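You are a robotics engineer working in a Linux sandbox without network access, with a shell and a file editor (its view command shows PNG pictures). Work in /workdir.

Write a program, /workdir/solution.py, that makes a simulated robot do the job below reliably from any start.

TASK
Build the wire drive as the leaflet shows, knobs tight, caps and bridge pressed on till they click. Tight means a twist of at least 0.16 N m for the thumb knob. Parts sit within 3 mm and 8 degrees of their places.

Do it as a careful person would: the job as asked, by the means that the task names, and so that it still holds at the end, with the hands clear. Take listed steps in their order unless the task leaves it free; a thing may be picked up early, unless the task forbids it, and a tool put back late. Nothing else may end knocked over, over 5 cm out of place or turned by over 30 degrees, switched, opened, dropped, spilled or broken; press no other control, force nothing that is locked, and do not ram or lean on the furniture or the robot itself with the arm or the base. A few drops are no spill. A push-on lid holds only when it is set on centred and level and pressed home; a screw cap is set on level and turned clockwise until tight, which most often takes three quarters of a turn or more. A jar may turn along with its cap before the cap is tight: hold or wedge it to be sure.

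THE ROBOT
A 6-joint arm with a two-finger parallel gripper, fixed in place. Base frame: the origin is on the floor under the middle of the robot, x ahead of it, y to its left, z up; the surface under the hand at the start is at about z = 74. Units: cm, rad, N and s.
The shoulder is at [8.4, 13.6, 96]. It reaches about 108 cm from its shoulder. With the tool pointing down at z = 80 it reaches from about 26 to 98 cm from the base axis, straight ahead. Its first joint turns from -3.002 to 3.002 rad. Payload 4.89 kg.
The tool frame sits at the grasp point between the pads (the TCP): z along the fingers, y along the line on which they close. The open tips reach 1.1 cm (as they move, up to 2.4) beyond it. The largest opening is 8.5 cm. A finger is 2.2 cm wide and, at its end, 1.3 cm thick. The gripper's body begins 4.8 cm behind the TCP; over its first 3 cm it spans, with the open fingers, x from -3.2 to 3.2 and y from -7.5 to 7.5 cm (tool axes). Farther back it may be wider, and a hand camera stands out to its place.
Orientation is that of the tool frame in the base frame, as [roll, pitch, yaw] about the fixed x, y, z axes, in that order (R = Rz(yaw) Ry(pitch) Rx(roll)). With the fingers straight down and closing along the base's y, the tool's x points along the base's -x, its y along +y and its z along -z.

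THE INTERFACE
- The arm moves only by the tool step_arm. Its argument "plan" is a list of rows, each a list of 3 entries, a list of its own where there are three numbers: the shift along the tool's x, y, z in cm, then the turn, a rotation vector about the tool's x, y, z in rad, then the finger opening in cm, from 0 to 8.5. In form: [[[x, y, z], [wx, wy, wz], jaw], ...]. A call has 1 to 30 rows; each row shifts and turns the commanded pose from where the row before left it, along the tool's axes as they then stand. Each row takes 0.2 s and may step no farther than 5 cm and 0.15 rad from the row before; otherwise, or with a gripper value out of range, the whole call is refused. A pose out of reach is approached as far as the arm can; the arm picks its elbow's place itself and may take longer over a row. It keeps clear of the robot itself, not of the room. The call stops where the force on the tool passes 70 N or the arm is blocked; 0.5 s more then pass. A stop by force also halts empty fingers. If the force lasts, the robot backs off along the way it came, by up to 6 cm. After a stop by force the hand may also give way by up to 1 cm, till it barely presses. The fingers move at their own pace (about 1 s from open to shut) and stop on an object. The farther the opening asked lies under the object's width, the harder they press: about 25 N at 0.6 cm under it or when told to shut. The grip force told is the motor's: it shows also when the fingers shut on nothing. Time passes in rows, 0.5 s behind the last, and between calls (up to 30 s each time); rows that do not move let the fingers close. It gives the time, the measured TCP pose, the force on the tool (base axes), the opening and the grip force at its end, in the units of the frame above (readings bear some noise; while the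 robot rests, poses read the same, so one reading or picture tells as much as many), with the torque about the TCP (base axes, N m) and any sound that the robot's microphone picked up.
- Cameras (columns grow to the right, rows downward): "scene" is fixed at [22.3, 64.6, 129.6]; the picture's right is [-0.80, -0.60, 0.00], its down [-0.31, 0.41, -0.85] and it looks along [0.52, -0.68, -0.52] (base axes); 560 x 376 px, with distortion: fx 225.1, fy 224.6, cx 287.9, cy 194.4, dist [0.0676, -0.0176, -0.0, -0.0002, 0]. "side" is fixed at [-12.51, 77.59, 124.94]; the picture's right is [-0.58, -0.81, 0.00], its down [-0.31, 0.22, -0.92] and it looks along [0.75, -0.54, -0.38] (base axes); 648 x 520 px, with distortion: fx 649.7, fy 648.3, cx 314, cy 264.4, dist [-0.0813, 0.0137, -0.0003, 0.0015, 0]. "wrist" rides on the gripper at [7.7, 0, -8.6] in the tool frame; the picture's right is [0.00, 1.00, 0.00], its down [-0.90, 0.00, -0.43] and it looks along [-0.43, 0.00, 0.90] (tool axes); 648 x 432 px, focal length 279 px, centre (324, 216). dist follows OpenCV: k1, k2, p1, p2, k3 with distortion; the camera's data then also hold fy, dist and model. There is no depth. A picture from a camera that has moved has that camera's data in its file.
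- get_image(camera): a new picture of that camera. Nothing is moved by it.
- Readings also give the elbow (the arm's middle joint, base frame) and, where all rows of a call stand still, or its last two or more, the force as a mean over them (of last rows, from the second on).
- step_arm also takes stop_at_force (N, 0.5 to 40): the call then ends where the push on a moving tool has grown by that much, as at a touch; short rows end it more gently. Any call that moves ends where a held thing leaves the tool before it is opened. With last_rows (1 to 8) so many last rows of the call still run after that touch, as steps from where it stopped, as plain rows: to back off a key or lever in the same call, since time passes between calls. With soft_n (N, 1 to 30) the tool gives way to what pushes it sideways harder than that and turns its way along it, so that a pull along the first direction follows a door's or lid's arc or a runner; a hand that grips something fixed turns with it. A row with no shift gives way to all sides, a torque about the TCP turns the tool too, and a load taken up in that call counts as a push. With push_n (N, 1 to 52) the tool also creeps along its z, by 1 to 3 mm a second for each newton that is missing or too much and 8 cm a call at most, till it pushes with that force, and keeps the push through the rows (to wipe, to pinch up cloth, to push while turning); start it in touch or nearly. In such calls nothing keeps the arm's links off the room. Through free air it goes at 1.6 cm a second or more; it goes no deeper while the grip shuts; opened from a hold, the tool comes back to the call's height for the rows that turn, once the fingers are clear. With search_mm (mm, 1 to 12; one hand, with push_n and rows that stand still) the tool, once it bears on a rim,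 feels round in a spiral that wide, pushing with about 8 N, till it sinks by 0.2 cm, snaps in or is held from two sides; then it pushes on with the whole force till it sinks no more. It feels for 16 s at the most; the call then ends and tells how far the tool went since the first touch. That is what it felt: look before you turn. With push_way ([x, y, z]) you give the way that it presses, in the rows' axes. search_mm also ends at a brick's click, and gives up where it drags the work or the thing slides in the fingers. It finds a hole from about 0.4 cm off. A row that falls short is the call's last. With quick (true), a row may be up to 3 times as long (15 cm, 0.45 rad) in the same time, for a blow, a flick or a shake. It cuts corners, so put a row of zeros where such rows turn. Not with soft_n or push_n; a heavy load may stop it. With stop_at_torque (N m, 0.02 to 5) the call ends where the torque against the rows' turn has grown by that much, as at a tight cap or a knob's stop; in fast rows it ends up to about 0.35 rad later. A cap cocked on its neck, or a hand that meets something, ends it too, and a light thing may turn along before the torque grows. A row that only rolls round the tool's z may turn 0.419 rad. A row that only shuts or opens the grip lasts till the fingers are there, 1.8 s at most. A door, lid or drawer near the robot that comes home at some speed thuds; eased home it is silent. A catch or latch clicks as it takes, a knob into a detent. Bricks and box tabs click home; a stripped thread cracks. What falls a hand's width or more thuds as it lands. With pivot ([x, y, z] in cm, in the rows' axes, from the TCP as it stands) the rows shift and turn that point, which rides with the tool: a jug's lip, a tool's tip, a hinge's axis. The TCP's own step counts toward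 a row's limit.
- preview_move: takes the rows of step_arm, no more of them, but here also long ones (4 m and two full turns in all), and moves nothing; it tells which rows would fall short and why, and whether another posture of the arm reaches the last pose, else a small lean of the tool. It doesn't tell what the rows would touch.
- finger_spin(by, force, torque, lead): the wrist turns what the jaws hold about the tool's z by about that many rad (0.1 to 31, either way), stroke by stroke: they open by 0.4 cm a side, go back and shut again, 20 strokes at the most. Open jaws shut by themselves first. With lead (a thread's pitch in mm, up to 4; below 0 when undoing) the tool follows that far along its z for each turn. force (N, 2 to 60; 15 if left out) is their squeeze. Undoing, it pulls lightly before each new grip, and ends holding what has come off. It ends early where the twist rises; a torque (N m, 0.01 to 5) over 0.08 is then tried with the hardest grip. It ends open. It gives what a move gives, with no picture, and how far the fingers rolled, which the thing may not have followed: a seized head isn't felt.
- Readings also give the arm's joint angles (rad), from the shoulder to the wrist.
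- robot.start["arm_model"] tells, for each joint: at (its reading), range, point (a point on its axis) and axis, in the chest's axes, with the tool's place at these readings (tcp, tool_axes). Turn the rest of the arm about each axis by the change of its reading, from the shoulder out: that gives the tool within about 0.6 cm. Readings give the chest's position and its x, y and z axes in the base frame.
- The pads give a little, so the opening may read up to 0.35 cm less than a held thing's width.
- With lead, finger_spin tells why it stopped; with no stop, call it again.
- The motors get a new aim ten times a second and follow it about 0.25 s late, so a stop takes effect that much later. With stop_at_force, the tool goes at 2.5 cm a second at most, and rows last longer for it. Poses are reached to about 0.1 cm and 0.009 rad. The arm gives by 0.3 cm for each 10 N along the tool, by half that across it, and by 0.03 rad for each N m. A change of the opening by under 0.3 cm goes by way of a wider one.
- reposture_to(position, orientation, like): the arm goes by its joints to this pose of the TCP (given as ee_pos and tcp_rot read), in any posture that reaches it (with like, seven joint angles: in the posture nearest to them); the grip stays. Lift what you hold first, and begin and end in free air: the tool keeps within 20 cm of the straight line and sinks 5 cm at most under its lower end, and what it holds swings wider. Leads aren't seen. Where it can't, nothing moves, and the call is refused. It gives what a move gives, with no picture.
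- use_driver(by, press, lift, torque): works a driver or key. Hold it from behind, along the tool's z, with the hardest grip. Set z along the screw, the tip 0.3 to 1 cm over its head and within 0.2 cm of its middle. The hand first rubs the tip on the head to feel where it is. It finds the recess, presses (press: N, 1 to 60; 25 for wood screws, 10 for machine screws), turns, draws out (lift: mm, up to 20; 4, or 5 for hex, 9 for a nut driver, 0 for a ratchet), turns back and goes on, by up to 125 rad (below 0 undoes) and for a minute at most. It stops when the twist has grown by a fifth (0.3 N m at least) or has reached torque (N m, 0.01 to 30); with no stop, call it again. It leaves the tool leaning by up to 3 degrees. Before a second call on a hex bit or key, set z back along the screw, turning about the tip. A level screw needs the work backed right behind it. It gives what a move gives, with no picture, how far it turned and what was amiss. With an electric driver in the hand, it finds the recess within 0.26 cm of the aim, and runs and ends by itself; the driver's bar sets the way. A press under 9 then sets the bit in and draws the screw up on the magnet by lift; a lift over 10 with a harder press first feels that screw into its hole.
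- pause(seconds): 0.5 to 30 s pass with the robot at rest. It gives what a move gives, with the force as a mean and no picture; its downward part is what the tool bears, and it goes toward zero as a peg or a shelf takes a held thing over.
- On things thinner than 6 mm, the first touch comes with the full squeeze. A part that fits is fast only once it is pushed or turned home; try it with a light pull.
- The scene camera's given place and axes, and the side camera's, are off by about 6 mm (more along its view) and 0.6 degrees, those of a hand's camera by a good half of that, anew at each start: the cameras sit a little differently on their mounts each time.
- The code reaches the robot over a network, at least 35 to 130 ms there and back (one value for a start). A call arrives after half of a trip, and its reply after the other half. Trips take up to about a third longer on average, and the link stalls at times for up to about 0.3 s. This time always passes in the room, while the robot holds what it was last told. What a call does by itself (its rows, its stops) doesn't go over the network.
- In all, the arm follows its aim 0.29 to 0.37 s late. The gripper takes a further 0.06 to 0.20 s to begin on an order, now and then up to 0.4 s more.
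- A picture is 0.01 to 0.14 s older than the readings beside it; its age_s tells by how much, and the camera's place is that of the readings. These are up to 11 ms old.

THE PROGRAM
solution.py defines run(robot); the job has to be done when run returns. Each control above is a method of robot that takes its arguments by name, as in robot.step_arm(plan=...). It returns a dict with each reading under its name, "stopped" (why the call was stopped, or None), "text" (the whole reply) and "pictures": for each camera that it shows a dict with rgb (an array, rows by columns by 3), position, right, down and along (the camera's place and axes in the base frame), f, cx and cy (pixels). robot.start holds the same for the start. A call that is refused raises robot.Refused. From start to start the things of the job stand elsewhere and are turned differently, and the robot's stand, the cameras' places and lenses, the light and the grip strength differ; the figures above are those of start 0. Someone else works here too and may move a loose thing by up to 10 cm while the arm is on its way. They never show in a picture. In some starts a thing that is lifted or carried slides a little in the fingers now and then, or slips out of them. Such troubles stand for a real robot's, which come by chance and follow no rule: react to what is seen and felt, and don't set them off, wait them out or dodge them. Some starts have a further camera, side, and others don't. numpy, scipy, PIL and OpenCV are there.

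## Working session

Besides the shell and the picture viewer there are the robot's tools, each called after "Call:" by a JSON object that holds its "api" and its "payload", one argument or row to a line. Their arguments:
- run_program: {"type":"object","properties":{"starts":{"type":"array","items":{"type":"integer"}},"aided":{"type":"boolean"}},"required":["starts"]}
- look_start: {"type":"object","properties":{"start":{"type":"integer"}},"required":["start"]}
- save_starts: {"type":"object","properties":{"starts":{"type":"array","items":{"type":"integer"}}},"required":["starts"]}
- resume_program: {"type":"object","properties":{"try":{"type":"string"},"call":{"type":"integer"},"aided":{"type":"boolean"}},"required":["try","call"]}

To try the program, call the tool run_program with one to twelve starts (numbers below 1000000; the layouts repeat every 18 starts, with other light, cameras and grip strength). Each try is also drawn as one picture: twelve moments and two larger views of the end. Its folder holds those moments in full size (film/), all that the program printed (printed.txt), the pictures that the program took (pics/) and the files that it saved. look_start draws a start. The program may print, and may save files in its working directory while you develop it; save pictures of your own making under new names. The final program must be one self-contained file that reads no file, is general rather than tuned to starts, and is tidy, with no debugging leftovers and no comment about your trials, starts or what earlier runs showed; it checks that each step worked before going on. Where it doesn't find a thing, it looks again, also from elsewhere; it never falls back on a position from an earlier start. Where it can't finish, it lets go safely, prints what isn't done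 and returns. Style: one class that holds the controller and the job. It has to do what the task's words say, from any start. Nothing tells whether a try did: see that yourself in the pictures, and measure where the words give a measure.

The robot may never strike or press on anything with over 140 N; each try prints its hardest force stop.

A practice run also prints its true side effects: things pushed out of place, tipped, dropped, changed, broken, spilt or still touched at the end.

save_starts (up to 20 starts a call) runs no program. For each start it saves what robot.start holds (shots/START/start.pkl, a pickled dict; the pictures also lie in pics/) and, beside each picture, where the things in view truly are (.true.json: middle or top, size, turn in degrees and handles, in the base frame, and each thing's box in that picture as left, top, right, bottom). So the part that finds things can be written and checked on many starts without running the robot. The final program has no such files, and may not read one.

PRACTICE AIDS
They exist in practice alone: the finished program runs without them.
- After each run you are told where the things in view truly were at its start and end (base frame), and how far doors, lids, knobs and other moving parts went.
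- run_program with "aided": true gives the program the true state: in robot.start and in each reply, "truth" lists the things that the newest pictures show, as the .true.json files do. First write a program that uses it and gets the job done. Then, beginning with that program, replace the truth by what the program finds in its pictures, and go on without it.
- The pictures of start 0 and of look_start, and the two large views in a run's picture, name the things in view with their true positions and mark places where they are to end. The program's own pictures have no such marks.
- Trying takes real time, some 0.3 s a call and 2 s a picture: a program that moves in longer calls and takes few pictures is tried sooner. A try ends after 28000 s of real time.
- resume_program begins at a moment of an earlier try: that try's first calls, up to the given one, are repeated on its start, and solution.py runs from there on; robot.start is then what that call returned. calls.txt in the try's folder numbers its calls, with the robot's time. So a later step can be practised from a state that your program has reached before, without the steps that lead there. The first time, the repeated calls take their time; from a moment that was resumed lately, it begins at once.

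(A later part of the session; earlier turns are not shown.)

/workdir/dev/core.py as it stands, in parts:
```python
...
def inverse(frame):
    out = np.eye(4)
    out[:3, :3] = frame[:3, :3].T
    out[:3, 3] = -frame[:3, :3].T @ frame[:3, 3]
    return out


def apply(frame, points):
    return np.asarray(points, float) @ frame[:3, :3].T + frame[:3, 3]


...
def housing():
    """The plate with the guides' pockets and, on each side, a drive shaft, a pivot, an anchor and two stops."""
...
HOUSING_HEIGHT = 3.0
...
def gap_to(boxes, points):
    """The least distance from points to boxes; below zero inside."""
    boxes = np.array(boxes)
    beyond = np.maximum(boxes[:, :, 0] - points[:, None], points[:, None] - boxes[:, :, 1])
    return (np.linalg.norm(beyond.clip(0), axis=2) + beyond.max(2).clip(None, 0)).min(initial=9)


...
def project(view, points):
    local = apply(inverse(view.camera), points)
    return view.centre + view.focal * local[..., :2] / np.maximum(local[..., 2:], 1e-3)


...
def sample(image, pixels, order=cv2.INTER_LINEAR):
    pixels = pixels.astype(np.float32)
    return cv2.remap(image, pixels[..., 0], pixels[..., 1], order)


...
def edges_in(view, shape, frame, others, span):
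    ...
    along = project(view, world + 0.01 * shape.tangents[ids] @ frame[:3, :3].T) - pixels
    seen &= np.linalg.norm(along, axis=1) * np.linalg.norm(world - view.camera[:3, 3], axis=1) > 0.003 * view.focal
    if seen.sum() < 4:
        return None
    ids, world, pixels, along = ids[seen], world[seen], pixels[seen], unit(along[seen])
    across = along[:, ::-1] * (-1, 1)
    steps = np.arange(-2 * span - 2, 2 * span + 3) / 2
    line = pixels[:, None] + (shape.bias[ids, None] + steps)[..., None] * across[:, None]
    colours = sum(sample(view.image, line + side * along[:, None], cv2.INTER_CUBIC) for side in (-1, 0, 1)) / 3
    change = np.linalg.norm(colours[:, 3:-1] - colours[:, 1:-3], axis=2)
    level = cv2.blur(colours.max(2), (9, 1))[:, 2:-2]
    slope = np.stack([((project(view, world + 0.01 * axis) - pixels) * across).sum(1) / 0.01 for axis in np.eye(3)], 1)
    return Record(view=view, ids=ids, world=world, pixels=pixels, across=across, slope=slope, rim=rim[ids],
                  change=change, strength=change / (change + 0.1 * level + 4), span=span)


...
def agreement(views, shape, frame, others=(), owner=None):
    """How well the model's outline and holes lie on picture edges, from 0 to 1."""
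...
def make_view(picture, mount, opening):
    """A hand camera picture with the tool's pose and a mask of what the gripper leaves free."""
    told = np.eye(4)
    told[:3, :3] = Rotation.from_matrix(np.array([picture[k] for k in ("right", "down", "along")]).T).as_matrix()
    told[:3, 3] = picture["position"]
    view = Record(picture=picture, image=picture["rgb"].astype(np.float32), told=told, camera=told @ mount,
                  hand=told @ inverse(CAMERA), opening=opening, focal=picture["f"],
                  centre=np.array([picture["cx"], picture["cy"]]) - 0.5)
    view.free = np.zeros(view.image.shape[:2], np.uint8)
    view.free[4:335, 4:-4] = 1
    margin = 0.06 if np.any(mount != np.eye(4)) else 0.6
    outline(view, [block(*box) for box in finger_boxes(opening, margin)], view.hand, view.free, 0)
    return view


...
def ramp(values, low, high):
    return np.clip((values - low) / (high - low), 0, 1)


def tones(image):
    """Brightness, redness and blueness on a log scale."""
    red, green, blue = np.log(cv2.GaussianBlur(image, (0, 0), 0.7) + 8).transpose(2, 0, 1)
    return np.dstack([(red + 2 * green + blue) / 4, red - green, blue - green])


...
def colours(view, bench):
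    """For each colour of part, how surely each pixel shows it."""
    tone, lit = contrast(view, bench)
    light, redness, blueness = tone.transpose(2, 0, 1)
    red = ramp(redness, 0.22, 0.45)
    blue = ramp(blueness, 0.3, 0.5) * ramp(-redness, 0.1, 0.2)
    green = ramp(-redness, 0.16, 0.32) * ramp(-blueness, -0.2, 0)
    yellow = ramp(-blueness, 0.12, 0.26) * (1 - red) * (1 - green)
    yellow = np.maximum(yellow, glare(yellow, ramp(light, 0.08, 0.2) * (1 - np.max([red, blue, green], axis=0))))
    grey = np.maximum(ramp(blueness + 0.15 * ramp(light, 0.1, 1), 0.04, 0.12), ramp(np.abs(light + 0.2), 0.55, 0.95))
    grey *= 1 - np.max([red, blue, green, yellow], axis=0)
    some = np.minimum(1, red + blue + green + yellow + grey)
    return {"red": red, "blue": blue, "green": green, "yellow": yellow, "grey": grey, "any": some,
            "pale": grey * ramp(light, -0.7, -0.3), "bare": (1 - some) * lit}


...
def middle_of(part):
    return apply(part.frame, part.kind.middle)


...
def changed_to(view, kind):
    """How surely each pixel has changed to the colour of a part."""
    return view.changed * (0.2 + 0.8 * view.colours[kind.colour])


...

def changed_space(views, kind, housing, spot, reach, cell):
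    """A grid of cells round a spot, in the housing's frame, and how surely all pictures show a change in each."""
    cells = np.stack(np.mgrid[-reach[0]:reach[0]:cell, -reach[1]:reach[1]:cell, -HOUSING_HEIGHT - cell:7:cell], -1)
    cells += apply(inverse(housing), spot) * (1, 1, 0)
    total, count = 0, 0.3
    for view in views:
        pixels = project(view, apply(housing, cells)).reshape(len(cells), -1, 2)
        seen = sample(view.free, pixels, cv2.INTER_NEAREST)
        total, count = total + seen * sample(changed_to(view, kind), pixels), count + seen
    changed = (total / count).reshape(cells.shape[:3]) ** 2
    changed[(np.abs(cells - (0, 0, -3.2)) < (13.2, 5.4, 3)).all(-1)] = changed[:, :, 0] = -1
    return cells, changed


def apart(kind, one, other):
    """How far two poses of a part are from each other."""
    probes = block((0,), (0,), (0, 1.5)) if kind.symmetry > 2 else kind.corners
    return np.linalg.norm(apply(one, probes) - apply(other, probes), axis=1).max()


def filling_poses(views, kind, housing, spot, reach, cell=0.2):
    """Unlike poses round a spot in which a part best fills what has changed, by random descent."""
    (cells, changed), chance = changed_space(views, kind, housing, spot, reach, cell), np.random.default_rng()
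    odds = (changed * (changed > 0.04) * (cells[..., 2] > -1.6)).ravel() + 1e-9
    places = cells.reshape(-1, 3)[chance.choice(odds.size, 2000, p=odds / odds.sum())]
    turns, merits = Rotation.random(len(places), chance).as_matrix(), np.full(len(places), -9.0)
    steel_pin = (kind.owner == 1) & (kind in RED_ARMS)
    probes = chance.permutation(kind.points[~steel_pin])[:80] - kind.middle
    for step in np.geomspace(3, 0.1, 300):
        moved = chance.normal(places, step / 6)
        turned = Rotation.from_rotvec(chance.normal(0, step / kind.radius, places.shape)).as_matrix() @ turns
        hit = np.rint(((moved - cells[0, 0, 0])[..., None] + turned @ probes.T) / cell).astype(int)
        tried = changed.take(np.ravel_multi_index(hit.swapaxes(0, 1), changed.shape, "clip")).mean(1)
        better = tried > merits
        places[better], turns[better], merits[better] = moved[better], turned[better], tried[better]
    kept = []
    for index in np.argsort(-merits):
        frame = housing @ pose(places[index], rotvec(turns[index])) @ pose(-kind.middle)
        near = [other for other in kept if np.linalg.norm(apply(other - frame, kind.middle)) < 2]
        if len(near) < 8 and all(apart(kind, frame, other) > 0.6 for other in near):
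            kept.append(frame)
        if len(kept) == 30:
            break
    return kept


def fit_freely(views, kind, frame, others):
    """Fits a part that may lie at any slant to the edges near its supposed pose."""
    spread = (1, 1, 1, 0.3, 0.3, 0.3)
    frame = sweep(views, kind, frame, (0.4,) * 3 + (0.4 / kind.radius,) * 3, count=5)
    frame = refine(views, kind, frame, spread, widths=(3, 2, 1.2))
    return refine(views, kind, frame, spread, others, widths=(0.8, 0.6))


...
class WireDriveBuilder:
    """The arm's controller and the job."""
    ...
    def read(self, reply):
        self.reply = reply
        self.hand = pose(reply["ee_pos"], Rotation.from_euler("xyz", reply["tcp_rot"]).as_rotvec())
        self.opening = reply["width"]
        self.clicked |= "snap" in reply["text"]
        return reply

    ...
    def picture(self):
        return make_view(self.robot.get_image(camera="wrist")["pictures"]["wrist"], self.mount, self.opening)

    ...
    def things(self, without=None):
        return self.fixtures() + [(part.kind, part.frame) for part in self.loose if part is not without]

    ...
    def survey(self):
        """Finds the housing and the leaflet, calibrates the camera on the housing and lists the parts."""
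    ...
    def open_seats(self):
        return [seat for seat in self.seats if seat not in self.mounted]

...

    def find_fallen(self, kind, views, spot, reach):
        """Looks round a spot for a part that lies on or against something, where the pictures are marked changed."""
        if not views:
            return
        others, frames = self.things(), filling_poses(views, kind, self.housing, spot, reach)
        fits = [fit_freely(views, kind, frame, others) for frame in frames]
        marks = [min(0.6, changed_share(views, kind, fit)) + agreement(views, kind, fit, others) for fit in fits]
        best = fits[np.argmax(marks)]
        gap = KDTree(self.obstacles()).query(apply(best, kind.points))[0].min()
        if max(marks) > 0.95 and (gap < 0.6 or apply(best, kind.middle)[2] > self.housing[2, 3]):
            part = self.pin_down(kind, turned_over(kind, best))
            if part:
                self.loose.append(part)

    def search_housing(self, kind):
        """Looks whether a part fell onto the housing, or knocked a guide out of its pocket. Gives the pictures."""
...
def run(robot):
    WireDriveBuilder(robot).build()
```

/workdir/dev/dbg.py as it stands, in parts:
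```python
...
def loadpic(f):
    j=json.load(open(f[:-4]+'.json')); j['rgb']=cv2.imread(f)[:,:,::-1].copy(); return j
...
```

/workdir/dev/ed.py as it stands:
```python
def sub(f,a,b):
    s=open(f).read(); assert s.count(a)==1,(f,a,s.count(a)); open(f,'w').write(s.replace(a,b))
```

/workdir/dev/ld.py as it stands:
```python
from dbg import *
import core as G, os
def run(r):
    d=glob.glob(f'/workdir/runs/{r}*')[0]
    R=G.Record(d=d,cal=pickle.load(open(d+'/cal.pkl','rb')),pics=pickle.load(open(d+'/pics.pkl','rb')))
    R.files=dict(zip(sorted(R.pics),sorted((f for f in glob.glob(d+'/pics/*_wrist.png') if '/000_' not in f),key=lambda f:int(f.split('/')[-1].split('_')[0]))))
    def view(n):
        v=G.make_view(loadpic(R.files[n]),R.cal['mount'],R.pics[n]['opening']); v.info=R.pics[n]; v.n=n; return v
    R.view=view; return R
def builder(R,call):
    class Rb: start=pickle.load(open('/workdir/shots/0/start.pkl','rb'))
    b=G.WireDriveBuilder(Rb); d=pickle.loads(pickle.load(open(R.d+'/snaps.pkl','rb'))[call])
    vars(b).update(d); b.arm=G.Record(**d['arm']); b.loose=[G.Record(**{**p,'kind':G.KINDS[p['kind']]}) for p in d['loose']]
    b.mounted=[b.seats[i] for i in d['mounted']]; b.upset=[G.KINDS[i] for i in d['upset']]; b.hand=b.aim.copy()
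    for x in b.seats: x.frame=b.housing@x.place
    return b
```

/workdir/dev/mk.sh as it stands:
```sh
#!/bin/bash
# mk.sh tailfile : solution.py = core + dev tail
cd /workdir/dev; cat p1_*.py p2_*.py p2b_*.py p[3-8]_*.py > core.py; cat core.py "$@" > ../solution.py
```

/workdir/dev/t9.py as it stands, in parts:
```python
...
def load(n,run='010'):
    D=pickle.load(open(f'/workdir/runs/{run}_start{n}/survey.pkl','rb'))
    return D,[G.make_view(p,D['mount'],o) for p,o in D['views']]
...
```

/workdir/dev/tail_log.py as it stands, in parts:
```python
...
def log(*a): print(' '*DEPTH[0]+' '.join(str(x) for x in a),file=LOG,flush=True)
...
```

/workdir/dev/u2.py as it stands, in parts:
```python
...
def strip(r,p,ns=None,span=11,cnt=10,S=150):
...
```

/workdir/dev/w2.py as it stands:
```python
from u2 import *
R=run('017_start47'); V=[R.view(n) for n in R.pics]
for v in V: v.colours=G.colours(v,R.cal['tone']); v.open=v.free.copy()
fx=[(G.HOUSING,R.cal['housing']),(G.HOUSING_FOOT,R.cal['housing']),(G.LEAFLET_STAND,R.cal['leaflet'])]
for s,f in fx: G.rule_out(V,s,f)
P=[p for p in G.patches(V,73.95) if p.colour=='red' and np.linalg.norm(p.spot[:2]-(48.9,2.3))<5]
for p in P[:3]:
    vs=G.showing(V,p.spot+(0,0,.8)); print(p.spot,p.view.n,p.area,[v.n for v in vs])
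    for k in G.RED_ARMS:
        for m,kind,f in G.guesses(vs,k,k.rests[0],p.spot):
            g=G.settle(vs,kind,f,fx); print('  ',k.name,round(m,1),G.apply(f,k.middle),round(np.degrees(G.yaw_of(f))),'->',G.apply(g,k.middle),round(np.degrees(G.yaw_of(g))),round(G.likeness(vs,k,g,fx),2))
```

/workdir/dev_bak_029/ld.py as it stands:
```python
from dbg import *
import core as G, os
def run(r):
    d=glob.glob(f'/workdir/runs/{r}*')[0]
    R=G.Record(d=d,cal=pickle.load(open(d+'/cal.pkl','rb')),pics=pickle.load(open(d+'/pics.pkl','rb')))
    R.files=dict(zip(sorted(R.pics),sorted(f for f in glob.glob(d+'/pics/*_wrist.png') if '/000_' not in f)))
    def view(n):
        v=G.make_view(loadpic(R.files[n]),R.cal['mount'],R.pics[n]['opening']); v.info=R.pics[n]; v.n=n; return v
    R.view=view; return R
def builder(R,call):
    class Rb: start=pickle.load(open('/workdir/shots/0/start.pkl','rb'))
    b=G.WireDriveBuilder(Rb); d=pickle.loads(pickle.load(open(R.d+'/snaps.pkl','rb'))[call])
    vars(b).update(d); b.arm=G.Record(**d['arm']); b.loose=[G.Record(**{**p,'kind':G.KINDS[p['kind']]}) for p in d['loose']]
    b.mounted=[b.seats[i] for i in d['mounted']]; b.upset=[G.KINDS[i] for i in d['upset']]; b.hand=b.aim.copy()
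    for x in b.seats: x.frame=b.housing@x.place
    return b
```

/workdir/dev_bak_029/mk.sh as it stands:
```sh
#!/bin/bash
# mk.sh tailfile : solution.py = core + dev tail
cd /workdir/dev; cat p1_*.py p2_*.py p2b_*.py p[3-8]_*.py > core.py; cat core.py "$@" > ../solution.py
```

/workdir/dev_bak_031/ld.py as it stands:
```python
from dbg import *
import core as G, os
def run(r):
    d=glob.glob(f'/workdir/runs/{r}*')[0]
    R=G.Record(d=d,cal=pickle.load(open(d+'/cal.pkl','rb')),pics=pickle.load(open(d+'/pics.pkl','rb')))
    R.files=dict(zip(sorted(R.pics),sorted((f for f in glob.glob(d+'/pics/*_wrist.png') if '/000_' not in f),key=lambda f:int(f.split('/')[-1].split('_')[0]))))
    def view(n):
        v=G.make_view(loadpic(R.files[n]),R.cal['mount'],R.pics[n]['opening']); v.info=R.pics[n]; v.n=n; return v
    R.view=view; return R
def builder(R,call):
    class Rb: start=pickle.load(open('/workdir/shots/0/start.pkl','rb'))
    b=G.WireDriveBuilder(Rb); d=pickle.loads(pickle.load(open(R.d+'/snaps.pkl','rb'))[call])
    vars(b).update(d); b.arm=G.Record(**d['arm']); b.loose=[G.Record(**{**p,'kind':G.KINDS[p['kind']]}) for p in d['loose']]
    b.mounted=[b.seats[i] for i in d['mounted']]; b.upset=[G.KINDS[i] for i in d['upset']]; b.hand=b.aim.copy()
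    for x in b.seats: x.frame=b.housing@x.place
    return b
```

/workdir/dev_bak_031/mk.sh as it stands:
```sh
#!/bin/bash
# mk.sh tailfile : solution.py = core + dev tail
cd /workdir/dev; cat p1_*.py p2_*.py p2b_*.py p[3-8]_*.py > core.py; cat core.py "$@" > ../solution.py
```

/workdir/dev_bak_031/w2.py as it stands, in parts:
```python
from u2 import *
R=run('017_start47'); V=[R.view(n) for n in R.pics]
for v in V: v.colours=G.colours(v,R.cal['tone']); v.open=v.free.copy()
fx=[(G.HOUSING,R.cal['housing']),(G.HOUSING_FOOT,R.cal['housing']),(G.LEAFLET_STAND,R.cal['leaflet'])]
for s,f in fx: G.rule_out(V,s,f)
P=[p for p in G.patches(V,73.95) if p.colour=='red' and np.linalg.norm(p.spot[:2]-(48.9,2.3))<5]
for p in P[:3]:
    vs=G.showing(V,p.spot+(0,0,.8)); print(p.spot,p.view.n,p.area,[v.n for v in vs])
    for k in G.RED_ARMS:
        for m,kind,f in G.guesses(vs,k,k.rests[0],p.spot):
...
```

View /workdir/a.png

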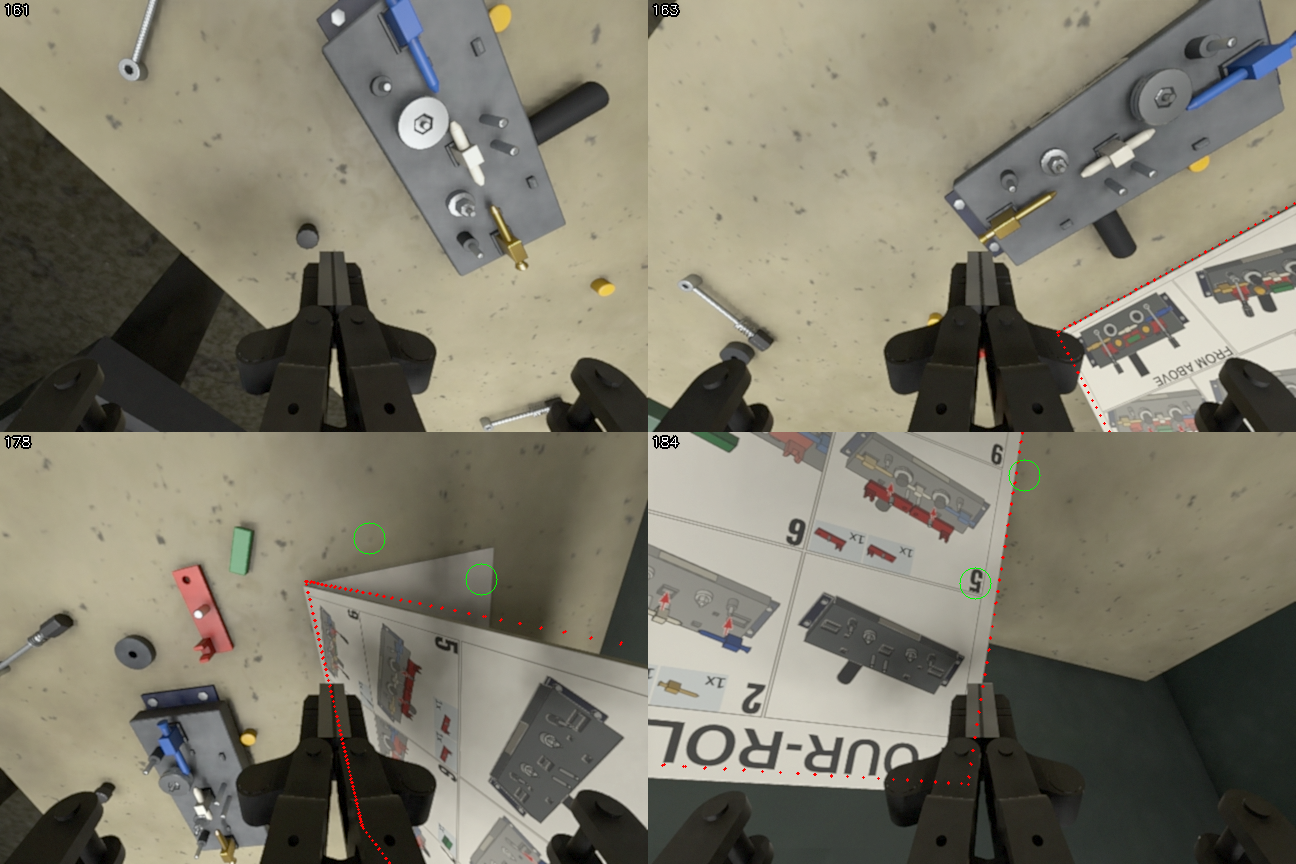

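```bash
cd /workdir/dev; cp core.py core_old.py; grep -n 'colours\[' p*.py | cut -c1-170; cat > e.py <<'E'
from ed import sub
import re
sub('p1_geom.py','''    colours = sum(sample(view.image, line + side * along[:, None], cv2.INTER_CUBIC) for side in (-1, 0, 1)) / 3
    change = np.linalg.norm(colours[:, 3:-1] - colours[:, 1:-3], axis=2)
    level = cv2.blur(colours.max(2), (9, 1))[:, 2:-2]
''','''    profile = np.mean([sample(view.image, line + side * along[:, None], cv2.INTER_CUBIC) for side in (-1, 0, 1)], 0,
                      np.float32)
    change = np.linalg.norm(profile[:, 3:-1] - profile[:, 1:-3], axis=2)
    level = cv2.blur(profile.max(2), (9, 1))[:, 2:-2]
''')
sub('p1_geom.py','''image=picture["rgb"].astype(np.float32), told''','''image=picture["rgb"], told''')
sub('p2_find.py','cv2.GaussianBlur(image, (0, 0), 0.7)','cv2.GaussianBlur(np.float32(image), (0, 0), 0.7)')
sub('p2_find.py','''    """For each colour of part, how surely each pixel shows it."""
''','''    """For each colour of part, how surely each pixel shows it, packed into bytes."""
''')
sub('p2_find.py','''    return {"red": red, "blue": blue, "green": green, "yellow": yellow, "grey": grey, "any": some,
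            "pale": grey * ramp(light, -0.7, -0.3), "bare": (1 - some) * lit}
''','''    shares = {"red": red, "blue": blue, "green": green, "yellow": yellow, "grey": grey, "any": some,
              "pale": grey * ramp(light, -0.7, -0.3), "bare": (1 - some) * lit}
    return {colour: cv2.convertScaleAbs(share, alpha=255) for colour, share in shares.items()}


def tint(view, colour):
    """How surely each pixel shows a colour, from 0 to 1."""
    return view.colours[colour] * np.float32(1 / 255)
''')
for f in ('p2_find.py','p2b_fallen.py'):
    s=open(f).read()
    s=re.sub(r'view\.colours\[([^\]]+)\]',r'tint(view, \1)',s).replace('return tint(view, colour) * np.float32','return view.colours[colour] * np.float32')
    open(f,'w').write(s)
s=open('p2b_fallen.py').read()
a=s.index('def changed_space'); b=s.index('def apart')
s=s[:a]+'''def changed_space(views, kind, housing, corner, size, cell):
    """How surely all pictures show a change in each cell of a box in the housing's frame; -1 where nothing can be."""
    changed, evidence = np.empty(np.rint(size / cell).astype(int), np.float32), [changed_to(v, kind) for v in views]
    for index, sheet in enumerate(changed):
        cells = corner + cell * np.dstack([np.full(sheet.shape, index), *np.indices(sheet.shape)])
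        total, count = 0, 0.3
        for view, shown in zip(views, evidence):
            pixels = project(view, apply(housing, cells))
            seen = sample(view.free, pixels, cv2.INTER_NEAREST)
            total, count = total + seen * sample(shown, pixels), count + seen
        sheet[:] = (total / count) ** 2
        sheet[(np.abs(cells - (0, 0, -3.2)) < (13.2, 5.4, 3)).all(-1)] = sheet[:, 0] = -1
    return changed


'''+s[b:]
open('p2b_fallen.py','w').write(s)
sub('p2b_fallen.py','''    (cells, changed), chance = changed_space(views, kind, housing, spot, reach, cell), np.random.default_rng()
    odds = (changed * (changed > 0.04) * (cells[..., 2] > -1.6)).ravel() + 1e-9
    places = cells.reshape(-1, 3)[chance.choice(odds.size, 2000, p=odds / odds.sum())]
''','''    corner = np.r_[apply(inverse(housing), spot)[:2] - reach, -HOUSING_HEIGHT - cell]
    changed = changed_space(views, kind, housing, corner, np.r_[np.multiply(reach, 2), 10 + cell], cell)
    likely = np.argwhere((changed > 0.04) & (corner[2] + cell * np.arange(changed.shape[2]) > -1.6))
    if not len(likely):
        return []
    odds, chance = changed[tuple(likely.T)].astype(float), np.random.default_rng()
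    places = corner + cell * chance.choice(likely, 2000, p=odds / odds.sum())
''')
sub('p2b_fallen.py','(moved - cells[0, 0, 0])','(moved - corner)')
sub('p2b_fallen.py','''    changed, evidence = np.empty(np.rint(size / cell).astype(int), np.float32), [changed_to(v, kind) for v in views]
''','''    evidence = [changed_to(view, kind) for view in views]
    changed = np.empty(np.rint(size / cell).astype(int), np.float32)
''')
sub('p4_look.py','''        if not views:
            return
        others, frames = self.things(), filling_poses(views, kind, self.housing, spot, reach)
        fits = [fit_freely(views, kind, frame, others) for frame in frames]
''','''        others, frames = self.things(), filling_poses(views, kind, self.housing, spot, reach)
        fits = [fit_freely(views, kind, frame, others) for frame in frames if not self.on_leaflet(frame[:3, 3])]
        if not fits:
            return
''')
sub('p4_look.py','''    def find_fallen(''','''    def on_leaflet(self, point):
        """Whether a point is up on the leaflet, where no part can rest but the print may look like one."""
        return self.leaflet is not None and gap_to([((-24, 24), (0, 25), (3, 30))],
                                                   apply(inverse(self.leaflet), [point])) < 0

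    def find_fallen(''')
sub('p4_look.py','''fits = [fit_freely(views, kind, frame, others) for frame in frames if not self.on_leaflet(frame[:3, 3])]''','''fits = [fit_freely(views, kind, frame, others) for frame in frames
                if not self.on_leaflet(apply(frame, kind.middle))]''')
E
python e.py; bash mk.sh tail_log.py; awk 'length>120{print FILENAME": "FNR": "length}' core.py; grep -n 'tint(' core.py | cut -c1-150; cat z1.py | head -30; grep -n "def gam" -A3 dbg.py
```

```text
p1_geom.py:417:    change = np.linalg.norm(colours[:, 3:-1] - colours[:, 1:-3], axis=2)
p2_find.py:74:            total, count = total + seen * (2 * sample(view.colours[colour], pixels) - 1), count + seen
p2_find.py:96:        return sum((sample(view.colours["grey"] * view.free, at)).sum() for view, at in zip(views, pixels))
p2_find.py:156:        inside, own = silhouette(view, kind, frame), view.colours[kind.colour]
p2_find.py:160:        hits += (0.7 * own[inside] + 0.3 * view.colours["any"][inside]).sum()
p2_find.py:180:            mask = ((view.colours[colour] > 0.5) & (view.open > 0)).astype(np.uint8)
p2_find.py:189:                    if around.any() and view.colours["bare"][around].mean() > 0.55:
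p2_find.py:209:    evidence = [sample((view.colours[kind.colour] + view.colours["any"] - 1) * view.open, project(view, ground))
p2b_fallen.py:21:    return view.changed * (0.2 + 0.8 * view.colours[kind.colour])
589:def tint(view, colour):
611:            total, count = total + seen * (2 * sample(tint(view, colour), pixels) - 1), count + seen
633:        return sum((sample(tint(view, "grey") * view.free, at)).sum() for view, at in zip(views, pixels))
693:        inside, own = silhouette(view, kind, frame), tint(view, kind.colour)
697:        hits += (0.7 * own[inside] + 0.3 * tint(view, "any")[inside]).sum()
717:            mask = ((tint(view, colour) > 0.5) & (view.open > 0)).astype(np.uint8)
726:                    if around.any() and tint(view, "bare")[around].mean() > 0.55:
746:    evidence = [sample((tint(view, kind.colour) + tint(view, "any") - 1) * view.open, project(view, ground))
850:    return view.changed * (0.2 + 0.8 * tint(view, kind.colour))
from ld import *
from core import *
from ld import run
import time
R=run('029_start134'); b=builder(R,87); b.tone=R.cal['tone']
V=lambda lo,hi:[R.view(n) for n in sorted(R.pics) if lo<=n<=hi]
b.look_closely=lambda spot:(print('look',spot),V(98,104))[1]
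ims=[]
for k in range(3):
    views=V(106,110); t=time.time(); b.study(views); n=len(b.loose)
    b.search_heap(MIDDLE,views); print(time.time()-t,b.missing(MIDDLE))
    if not b.missing(MIDDLE):
        p=b.loose[-1]; print(middle_of(p),p.frame[2,:3],p.mark); ims+=[overlay(G,v,[(MIDDLE,p.frame)],size=(400,300)) for v in V(98,104)]
        pl=b.plan_shifting_grip(p,b.shifting_grips(p)); print(pl and (pl.mark,pl.width,pl.rest[2,:3]))
        b.forget(p)
sheet(ims[:8],4)
4:def gam(im,g=0.6): return (255*(np.clip(im,0,255)/255.)**g).astype(np.uint8)
5-def overlay(G,view,items,size=(480,360),pad=14,others=(),full=False):
6-    E=[G.edges_in(view,s,f,others,2) for s,f in items]; E=[e for e in E if e]
7-    P=np.vstack([G.project(view,G.apply(f,s.corners)) for s,f in items])
```

```bash
cd /workdir/dev; python -c "
import pickle; p=pickle.load(open('/workdir/shots/0/start.pkl','rb'))['pictures']['wrist']['rgb']; print(type(p),p.dtype,p.flags['C_CONTIGUOUS'])"; grep -n "def loadpic" -A4 dbg.py | cut -c1-200; cat > w1.py <<'E'
from dbg import *
import time,resource,sys,importlib
C=importlib.import_module(sys.argv[2])
def rss(t): print(t,round(time.process_time(),1),resource.getrusage(resource.RUSAGE_SELF).ru_maxrss//1024,'MB',flush=True)
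d='/workdir/runs/'+sys.argv[1]
files=sorted((f for f in glob.glob(d+'/pics/*_wrist.png') if '/000_' not in f),key=lambda f:int(f.split('/')[-1].split('_')[0]))
class Rb: start=pickle.load(open('/workdir/shots/0/start.pkl','rb'))
b=C.WireDriveBuilder(Rb); it=iter(files)
b.look_from=lambda hands:[C.make_view(loadpic(next(it)),b.mount,0) for h in hands]; b.move=lambda *a,**k:None
st=b.study
def study(v):
    st(v); rss('after study'); print(len(b.loose),b.housing[:3,3].round(3),b.mount[:3,3].round(3),C.agreement(v[-4:],C.HOUSING,b.housing).round(3))
    print(' '.join(f'{p.kind.name[:5]}{C.middle_of(p)[0]:.1f}/{p.mark:.2f}' for p in sorted(b.loose,key=lambda p:(p.kind.name,p.frame[0,3])))); raise SystemExit
b.study=study
b.survey()
E
for r in 034_start142 034_start149; do python w1.py $r core_old > o1.txt & python w1.py $r core > o2.txt; wait; cat o1.txt o2.txt; done; /usr/bin/time -f %MkB python z1.py 2>&1 | tail -12 || python z1.py
```

```text
<class 'numpy.ndarray'> uint8 True
37:def loadpic(f):
38-    j=json.load(open(f[:-4]+'.json')); j['rgb']=cv2.imread(f)[:,:,::-1].copy(); return j
39-def paint(c):
40-    return (255*np.clip(c['red'][...,None]*[0,0,1]+c['blue'][...,None]*[1,.3,0]+c['green'][...,None]*[0,1,0]+c['yellow'][...,None]*[0,1,1]+c['grey'][...,None]*[.6,.6,.6]+c['pale'][...,None]*[.4,.4,
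after study 41.0 381 MB
16 [56.805 24.934 76.932] [-0.038 -0.354 -0.091] 0.895
drive65.0/1.84 drive66.9/1.92 green78.8/1.87 inlet54.3/1.74 left 67.9/2.10 middl67.1/1.58 outle36.3/1.76 press47.4/2.14 press57.6/2.02 right52.2/2.07 tensi59.2/1.82 tensi75.1/1.83 thumb54.4/1.76 thumb69.9/1.68 yello55.9/1.77 yello56.4/1.82
after study 41.4 197 MB
16 [56.805 24.934 76.932] [-0.038 -0.353 -0.091] 0.894
drive65.0/1.84 drive66.9/1.93 green78.8/1.87 inlet54.3/1.74 left 67.9/2.10 middl67.1/1.58 outle36.3/1.76 press47.4/2.14 press57.6/2.02 right52.2/2.07 tensi59.2/1.82 tensi75.1/1.83 thumb54.4/1.76 thumb69.9/1.68 yello55.9/1.77 yello56.4/1.82
after study 41.7 380 MB
16 [61.822 25.02  76.924] [-0.225  0.317 -0.24 ] 0.824
drive54.3/1.97 drive63.2/1.84 green73.0/1.80 inlet78.4/1.74 left 68.4/1.93 middl64.1/1.51 outle70.7/1.73 press49.8/2.05 press57.0/1.88 right73.3/1.97 tensi53.1/1.71 tensi58.5/1.75 thumb51.8/1.72 thumb78.1/1.52 yello49.6/1.79 yello68.7/1.79
after study 41.6 195 MB
16 [61.822 25.02  76.924] [-0.225  0.318 -0.24 ] 0.824
drive54.3/1.97 drive63.2/1.84 green73.0/1.80 inlet78.4/1.75 left 68.4/1.93 middl64.1/1.51 outle70.7/1.74 press49.8/2.05 press57.0/1.88 right73.3/1.97 tensi53.1/1.71 tensi58.5/1.75 thumb51.8/1.72 thumb78.1/1.52 yello49.6/1.79 yello68.7/1.79
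bash: line 149: /usr/bin/time: No such file or directory
```

```bash
cd /workdir/dev; (cat z1.py; echo "import resource; print(resource.getrusage(resource.RUSAGE_SELF).ru_maxrss//1024,'MB')") > w2.py; python w2.py; cat > w3.py <<'E'
from ld import *
from core import *
from ld import run
import time,resource,re
for d in sorted(glob.glob('/workdir/runs/0[23][0-9]_start*')):
    if not os.path.exists(d+'/snaps.pkl') or d.split('/')[-1]<'024': continue
    L=open(d+'/log.txt').read().split('\n')
    for i,l in enumerate(L):
        if l.strip().startswith('search_housing') and any('pin_down' in x and 'None' not in x for x in L[i+1:i+2]): print(d.split('/')[-1],l.strip(),L[i+1].strip()[:130])
E
python w3.py
```

```text
look [ 68.026 -17.824  73.92 ]
look [ 67.842 -17.414  75.714]
28.98386240005493 False
[ 67.953 -17.413  75.905] [ 0.001 -1.     0.001] 1.9669032451999757
(np.float64(9.931196890363802), 1.6, array([-0.,  0.,  1.]))
look [ 68.026 -17.824  73.92 ]
look [ 67.832 -17.413  75.709]
24.688493251800537 False
[ 67.953 -17.413  75.905] [-0.001  1.     0.001] 1.9672997738162092
(np.float64(9.930637408518187), 1.6, array([-0., -0.,  1.]))
look [ 68.026 -17.824  73.92 ]
look [ 67.953 -17.413  75.905]
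26.81647825241089 False
[ 67.953 -17.413  75.905] [ 0.001 -1.     0.001] 1.9672562856305076
(np.float64(9.929968150360567), 1.6, array([-0.,  0.,  1.]))
242 MB
030_start132 search_housing 569 [right red arm] pin_down 586 0.87 ('<right red arm [64.  23.5 75.4] up-0.0 m2.00>', array([-18.5,  -2.7,  -1.5]), np.float64(90.0), 'TRUE[ 0.03 -0
030_start133 search_housing 320 [drive roll] pin_down 337 0.81 ('<drive roll [75.3  0.9 75.4] up0.9 m2.02>', array([14.1, 13.5, -1.5]), np.float64(31.0), 'TRUE[-0.05  0.01  0.
030_start133 search_housing 431 [drive roll] pin_down 448 0.85 ('<drive roll [73.9 -0.9 75.4] up0.9 m2.07>', array([15.9, 12.2, -1.6]), np.float64(28.0), 'TRUE[-0.05 -0.    0.
031_start137 search_housing 223 [thumb knob] pin_down 240 0.82 ('<thumb knob [78.6  3.5 74.9] up-1.0 m1.94>', array([11.5, 11.8, -2. ]), np.float64(180.0), '')
```

```bash
cd /workdir/dev; grep -A3 'search_housing' ../runs/034_start148/log.txt | cut -c1-170 | head -8; cat > w3.py <<'E'
from ld import *
from core import *
from ld import run
import time,resource
for r,call in (('031_start137',223),('034_start148',97),('034_start145',159)):
    R=run(r); b=builder(R,call); b.tone=R.cal['tone']; b.work_views=[R.view(n) for n in b.work]
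    ns=[n for n in sorted(R.pics) if n>call]; it=iter([ns[:4],ns[4:8],ns[8:12]])
    b.look_at_work=lambda:[R.view(n) for n in next(it)]
    b.look_closely=lambda s:(print(' look',s),[R.view(n) for n in next(it)])[1]
    b.confirm_guides=lambda v:None
    kind=b.open_seats()[0].kind; n=len(b.loose); t=time.time(); b.search_housing(kind)
    print(r,kind.name,[(middle_of(p),p.mark) for p in b.loose[n:]],round(time.time()-t),resource.getrusage(resource.RUSAGE_SELF).ru_maxrss//1024,'MB')
print(b.on_leaflet(np.array((97.8,36.8,84.6))),b.on_leaflet(np.array((87,20,75))))
E
python w3.py
```

```text
   search_housing 97 [middle guide]
   study [pic99] + [<middle guide [46.6  6.6 74.5] up0.0 m1.59> <middle guide [82.7 35.9 75.1] up-1.0 m1.42>] - []
   examine 105 [<middle guide [46.6  6.6 74.5] up0.0 m1.59>]
    study [pic108] + [<middle guide [46.6  6.7 74.5] up0.0 m1.65>] - []
 look [78.734  3.517 74.844]
031_start137 thumb knob [(array([78.568,  3.498, 74.939]), np.float64(1.9501253799025786))] 14 205 MB
034_start148 middle guide [] 13 235 MB
034_start145 drive roll [] 5 235 MB
True False
```

```bash
cd /workdir; for s in 143 144 146 147 148 149 150 151 152 153; do echo "== $s: $(grep -c set_down runs/034_start$s/log.txt) setdowns; $(grep -E '!!|lower(_arm)? False|hold [0-9]+ False|twist [TF]|search_mm|pin_down' runs/034_start$s/log.txt | sed -E 's/step_arm //; s/\[ *[-0-9].*//; s/^ +//' | cut -c1-60 | tr '\n' ';')"; done; grep -h finger_spin runs/034*/log.txt | grep -c 'twist at the wrist rose'; grep -h ' inspect' runs/034*/log.txt | awk '{print $NF}' | sort | head -5 | tr '\n' ' '; cd dev; bash mk.sh tail_log.py
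```

```text
== 143: 2 setdowns; 
== 144: 1 setdowns; . 439 {'push_n': 8, 'search_mm': 3} ;. 464 {'push_n': 8, 'search_mm': 3} ;. 490 {'push_n': 8, 'search_mm': 3} ;
== 146: 3 setdowns; 
== 147: 3 setdowns; !! 439 insert the tensioner slipped out of the fingers ;
== 148: 5 setdowns; !! 96 insert the middle guide slipped out of the fingers ;!! 123 set_down the middle guide slipped out of the fingers ;. 404 {'push_n': 8, 'search_mm': 3} ;!! 424 insert the pressure roll slipped out of the fingers ;
== 149: 5 setdowns; . 206 {'push_n': 8, 'search_mm': 3} ;pin_down 366 0.74 ('<outlet guide ;. 383 {'push_n': 8, 'search_mm': 3} ;pin_down 403 0.77 ('<outlet guide ;. 430 {'push_n': 8, 'search_mm': 3} ;. 458 {'push_n': 8, 'search_mm': 3} ;
== 150: 0 setdowns; . 91 {'push_n': 8, 'search_mm': 3} ;!! 133 grasp the drive roll was not between the fingers ;
== 151: 2 setdowns; . 429 {'push_n': 8, 'search_mm': 3} ;. 453 {'push_n': 8, 'search_mm': 3} ;
== 152: 3 setdowns; . 316 {'push_n': 8, 'search_mm': 3} ;. 342 {'push_n': 8, 'search_mm': 3} ;
== 153: 2 setdowns; !! 156 grasp the drive roll was not between the fingers ;. 243 {'push_n': 8, 'search_mm': 3} ;
20
0.64 0.65 0.65 0.66 0.67 
```

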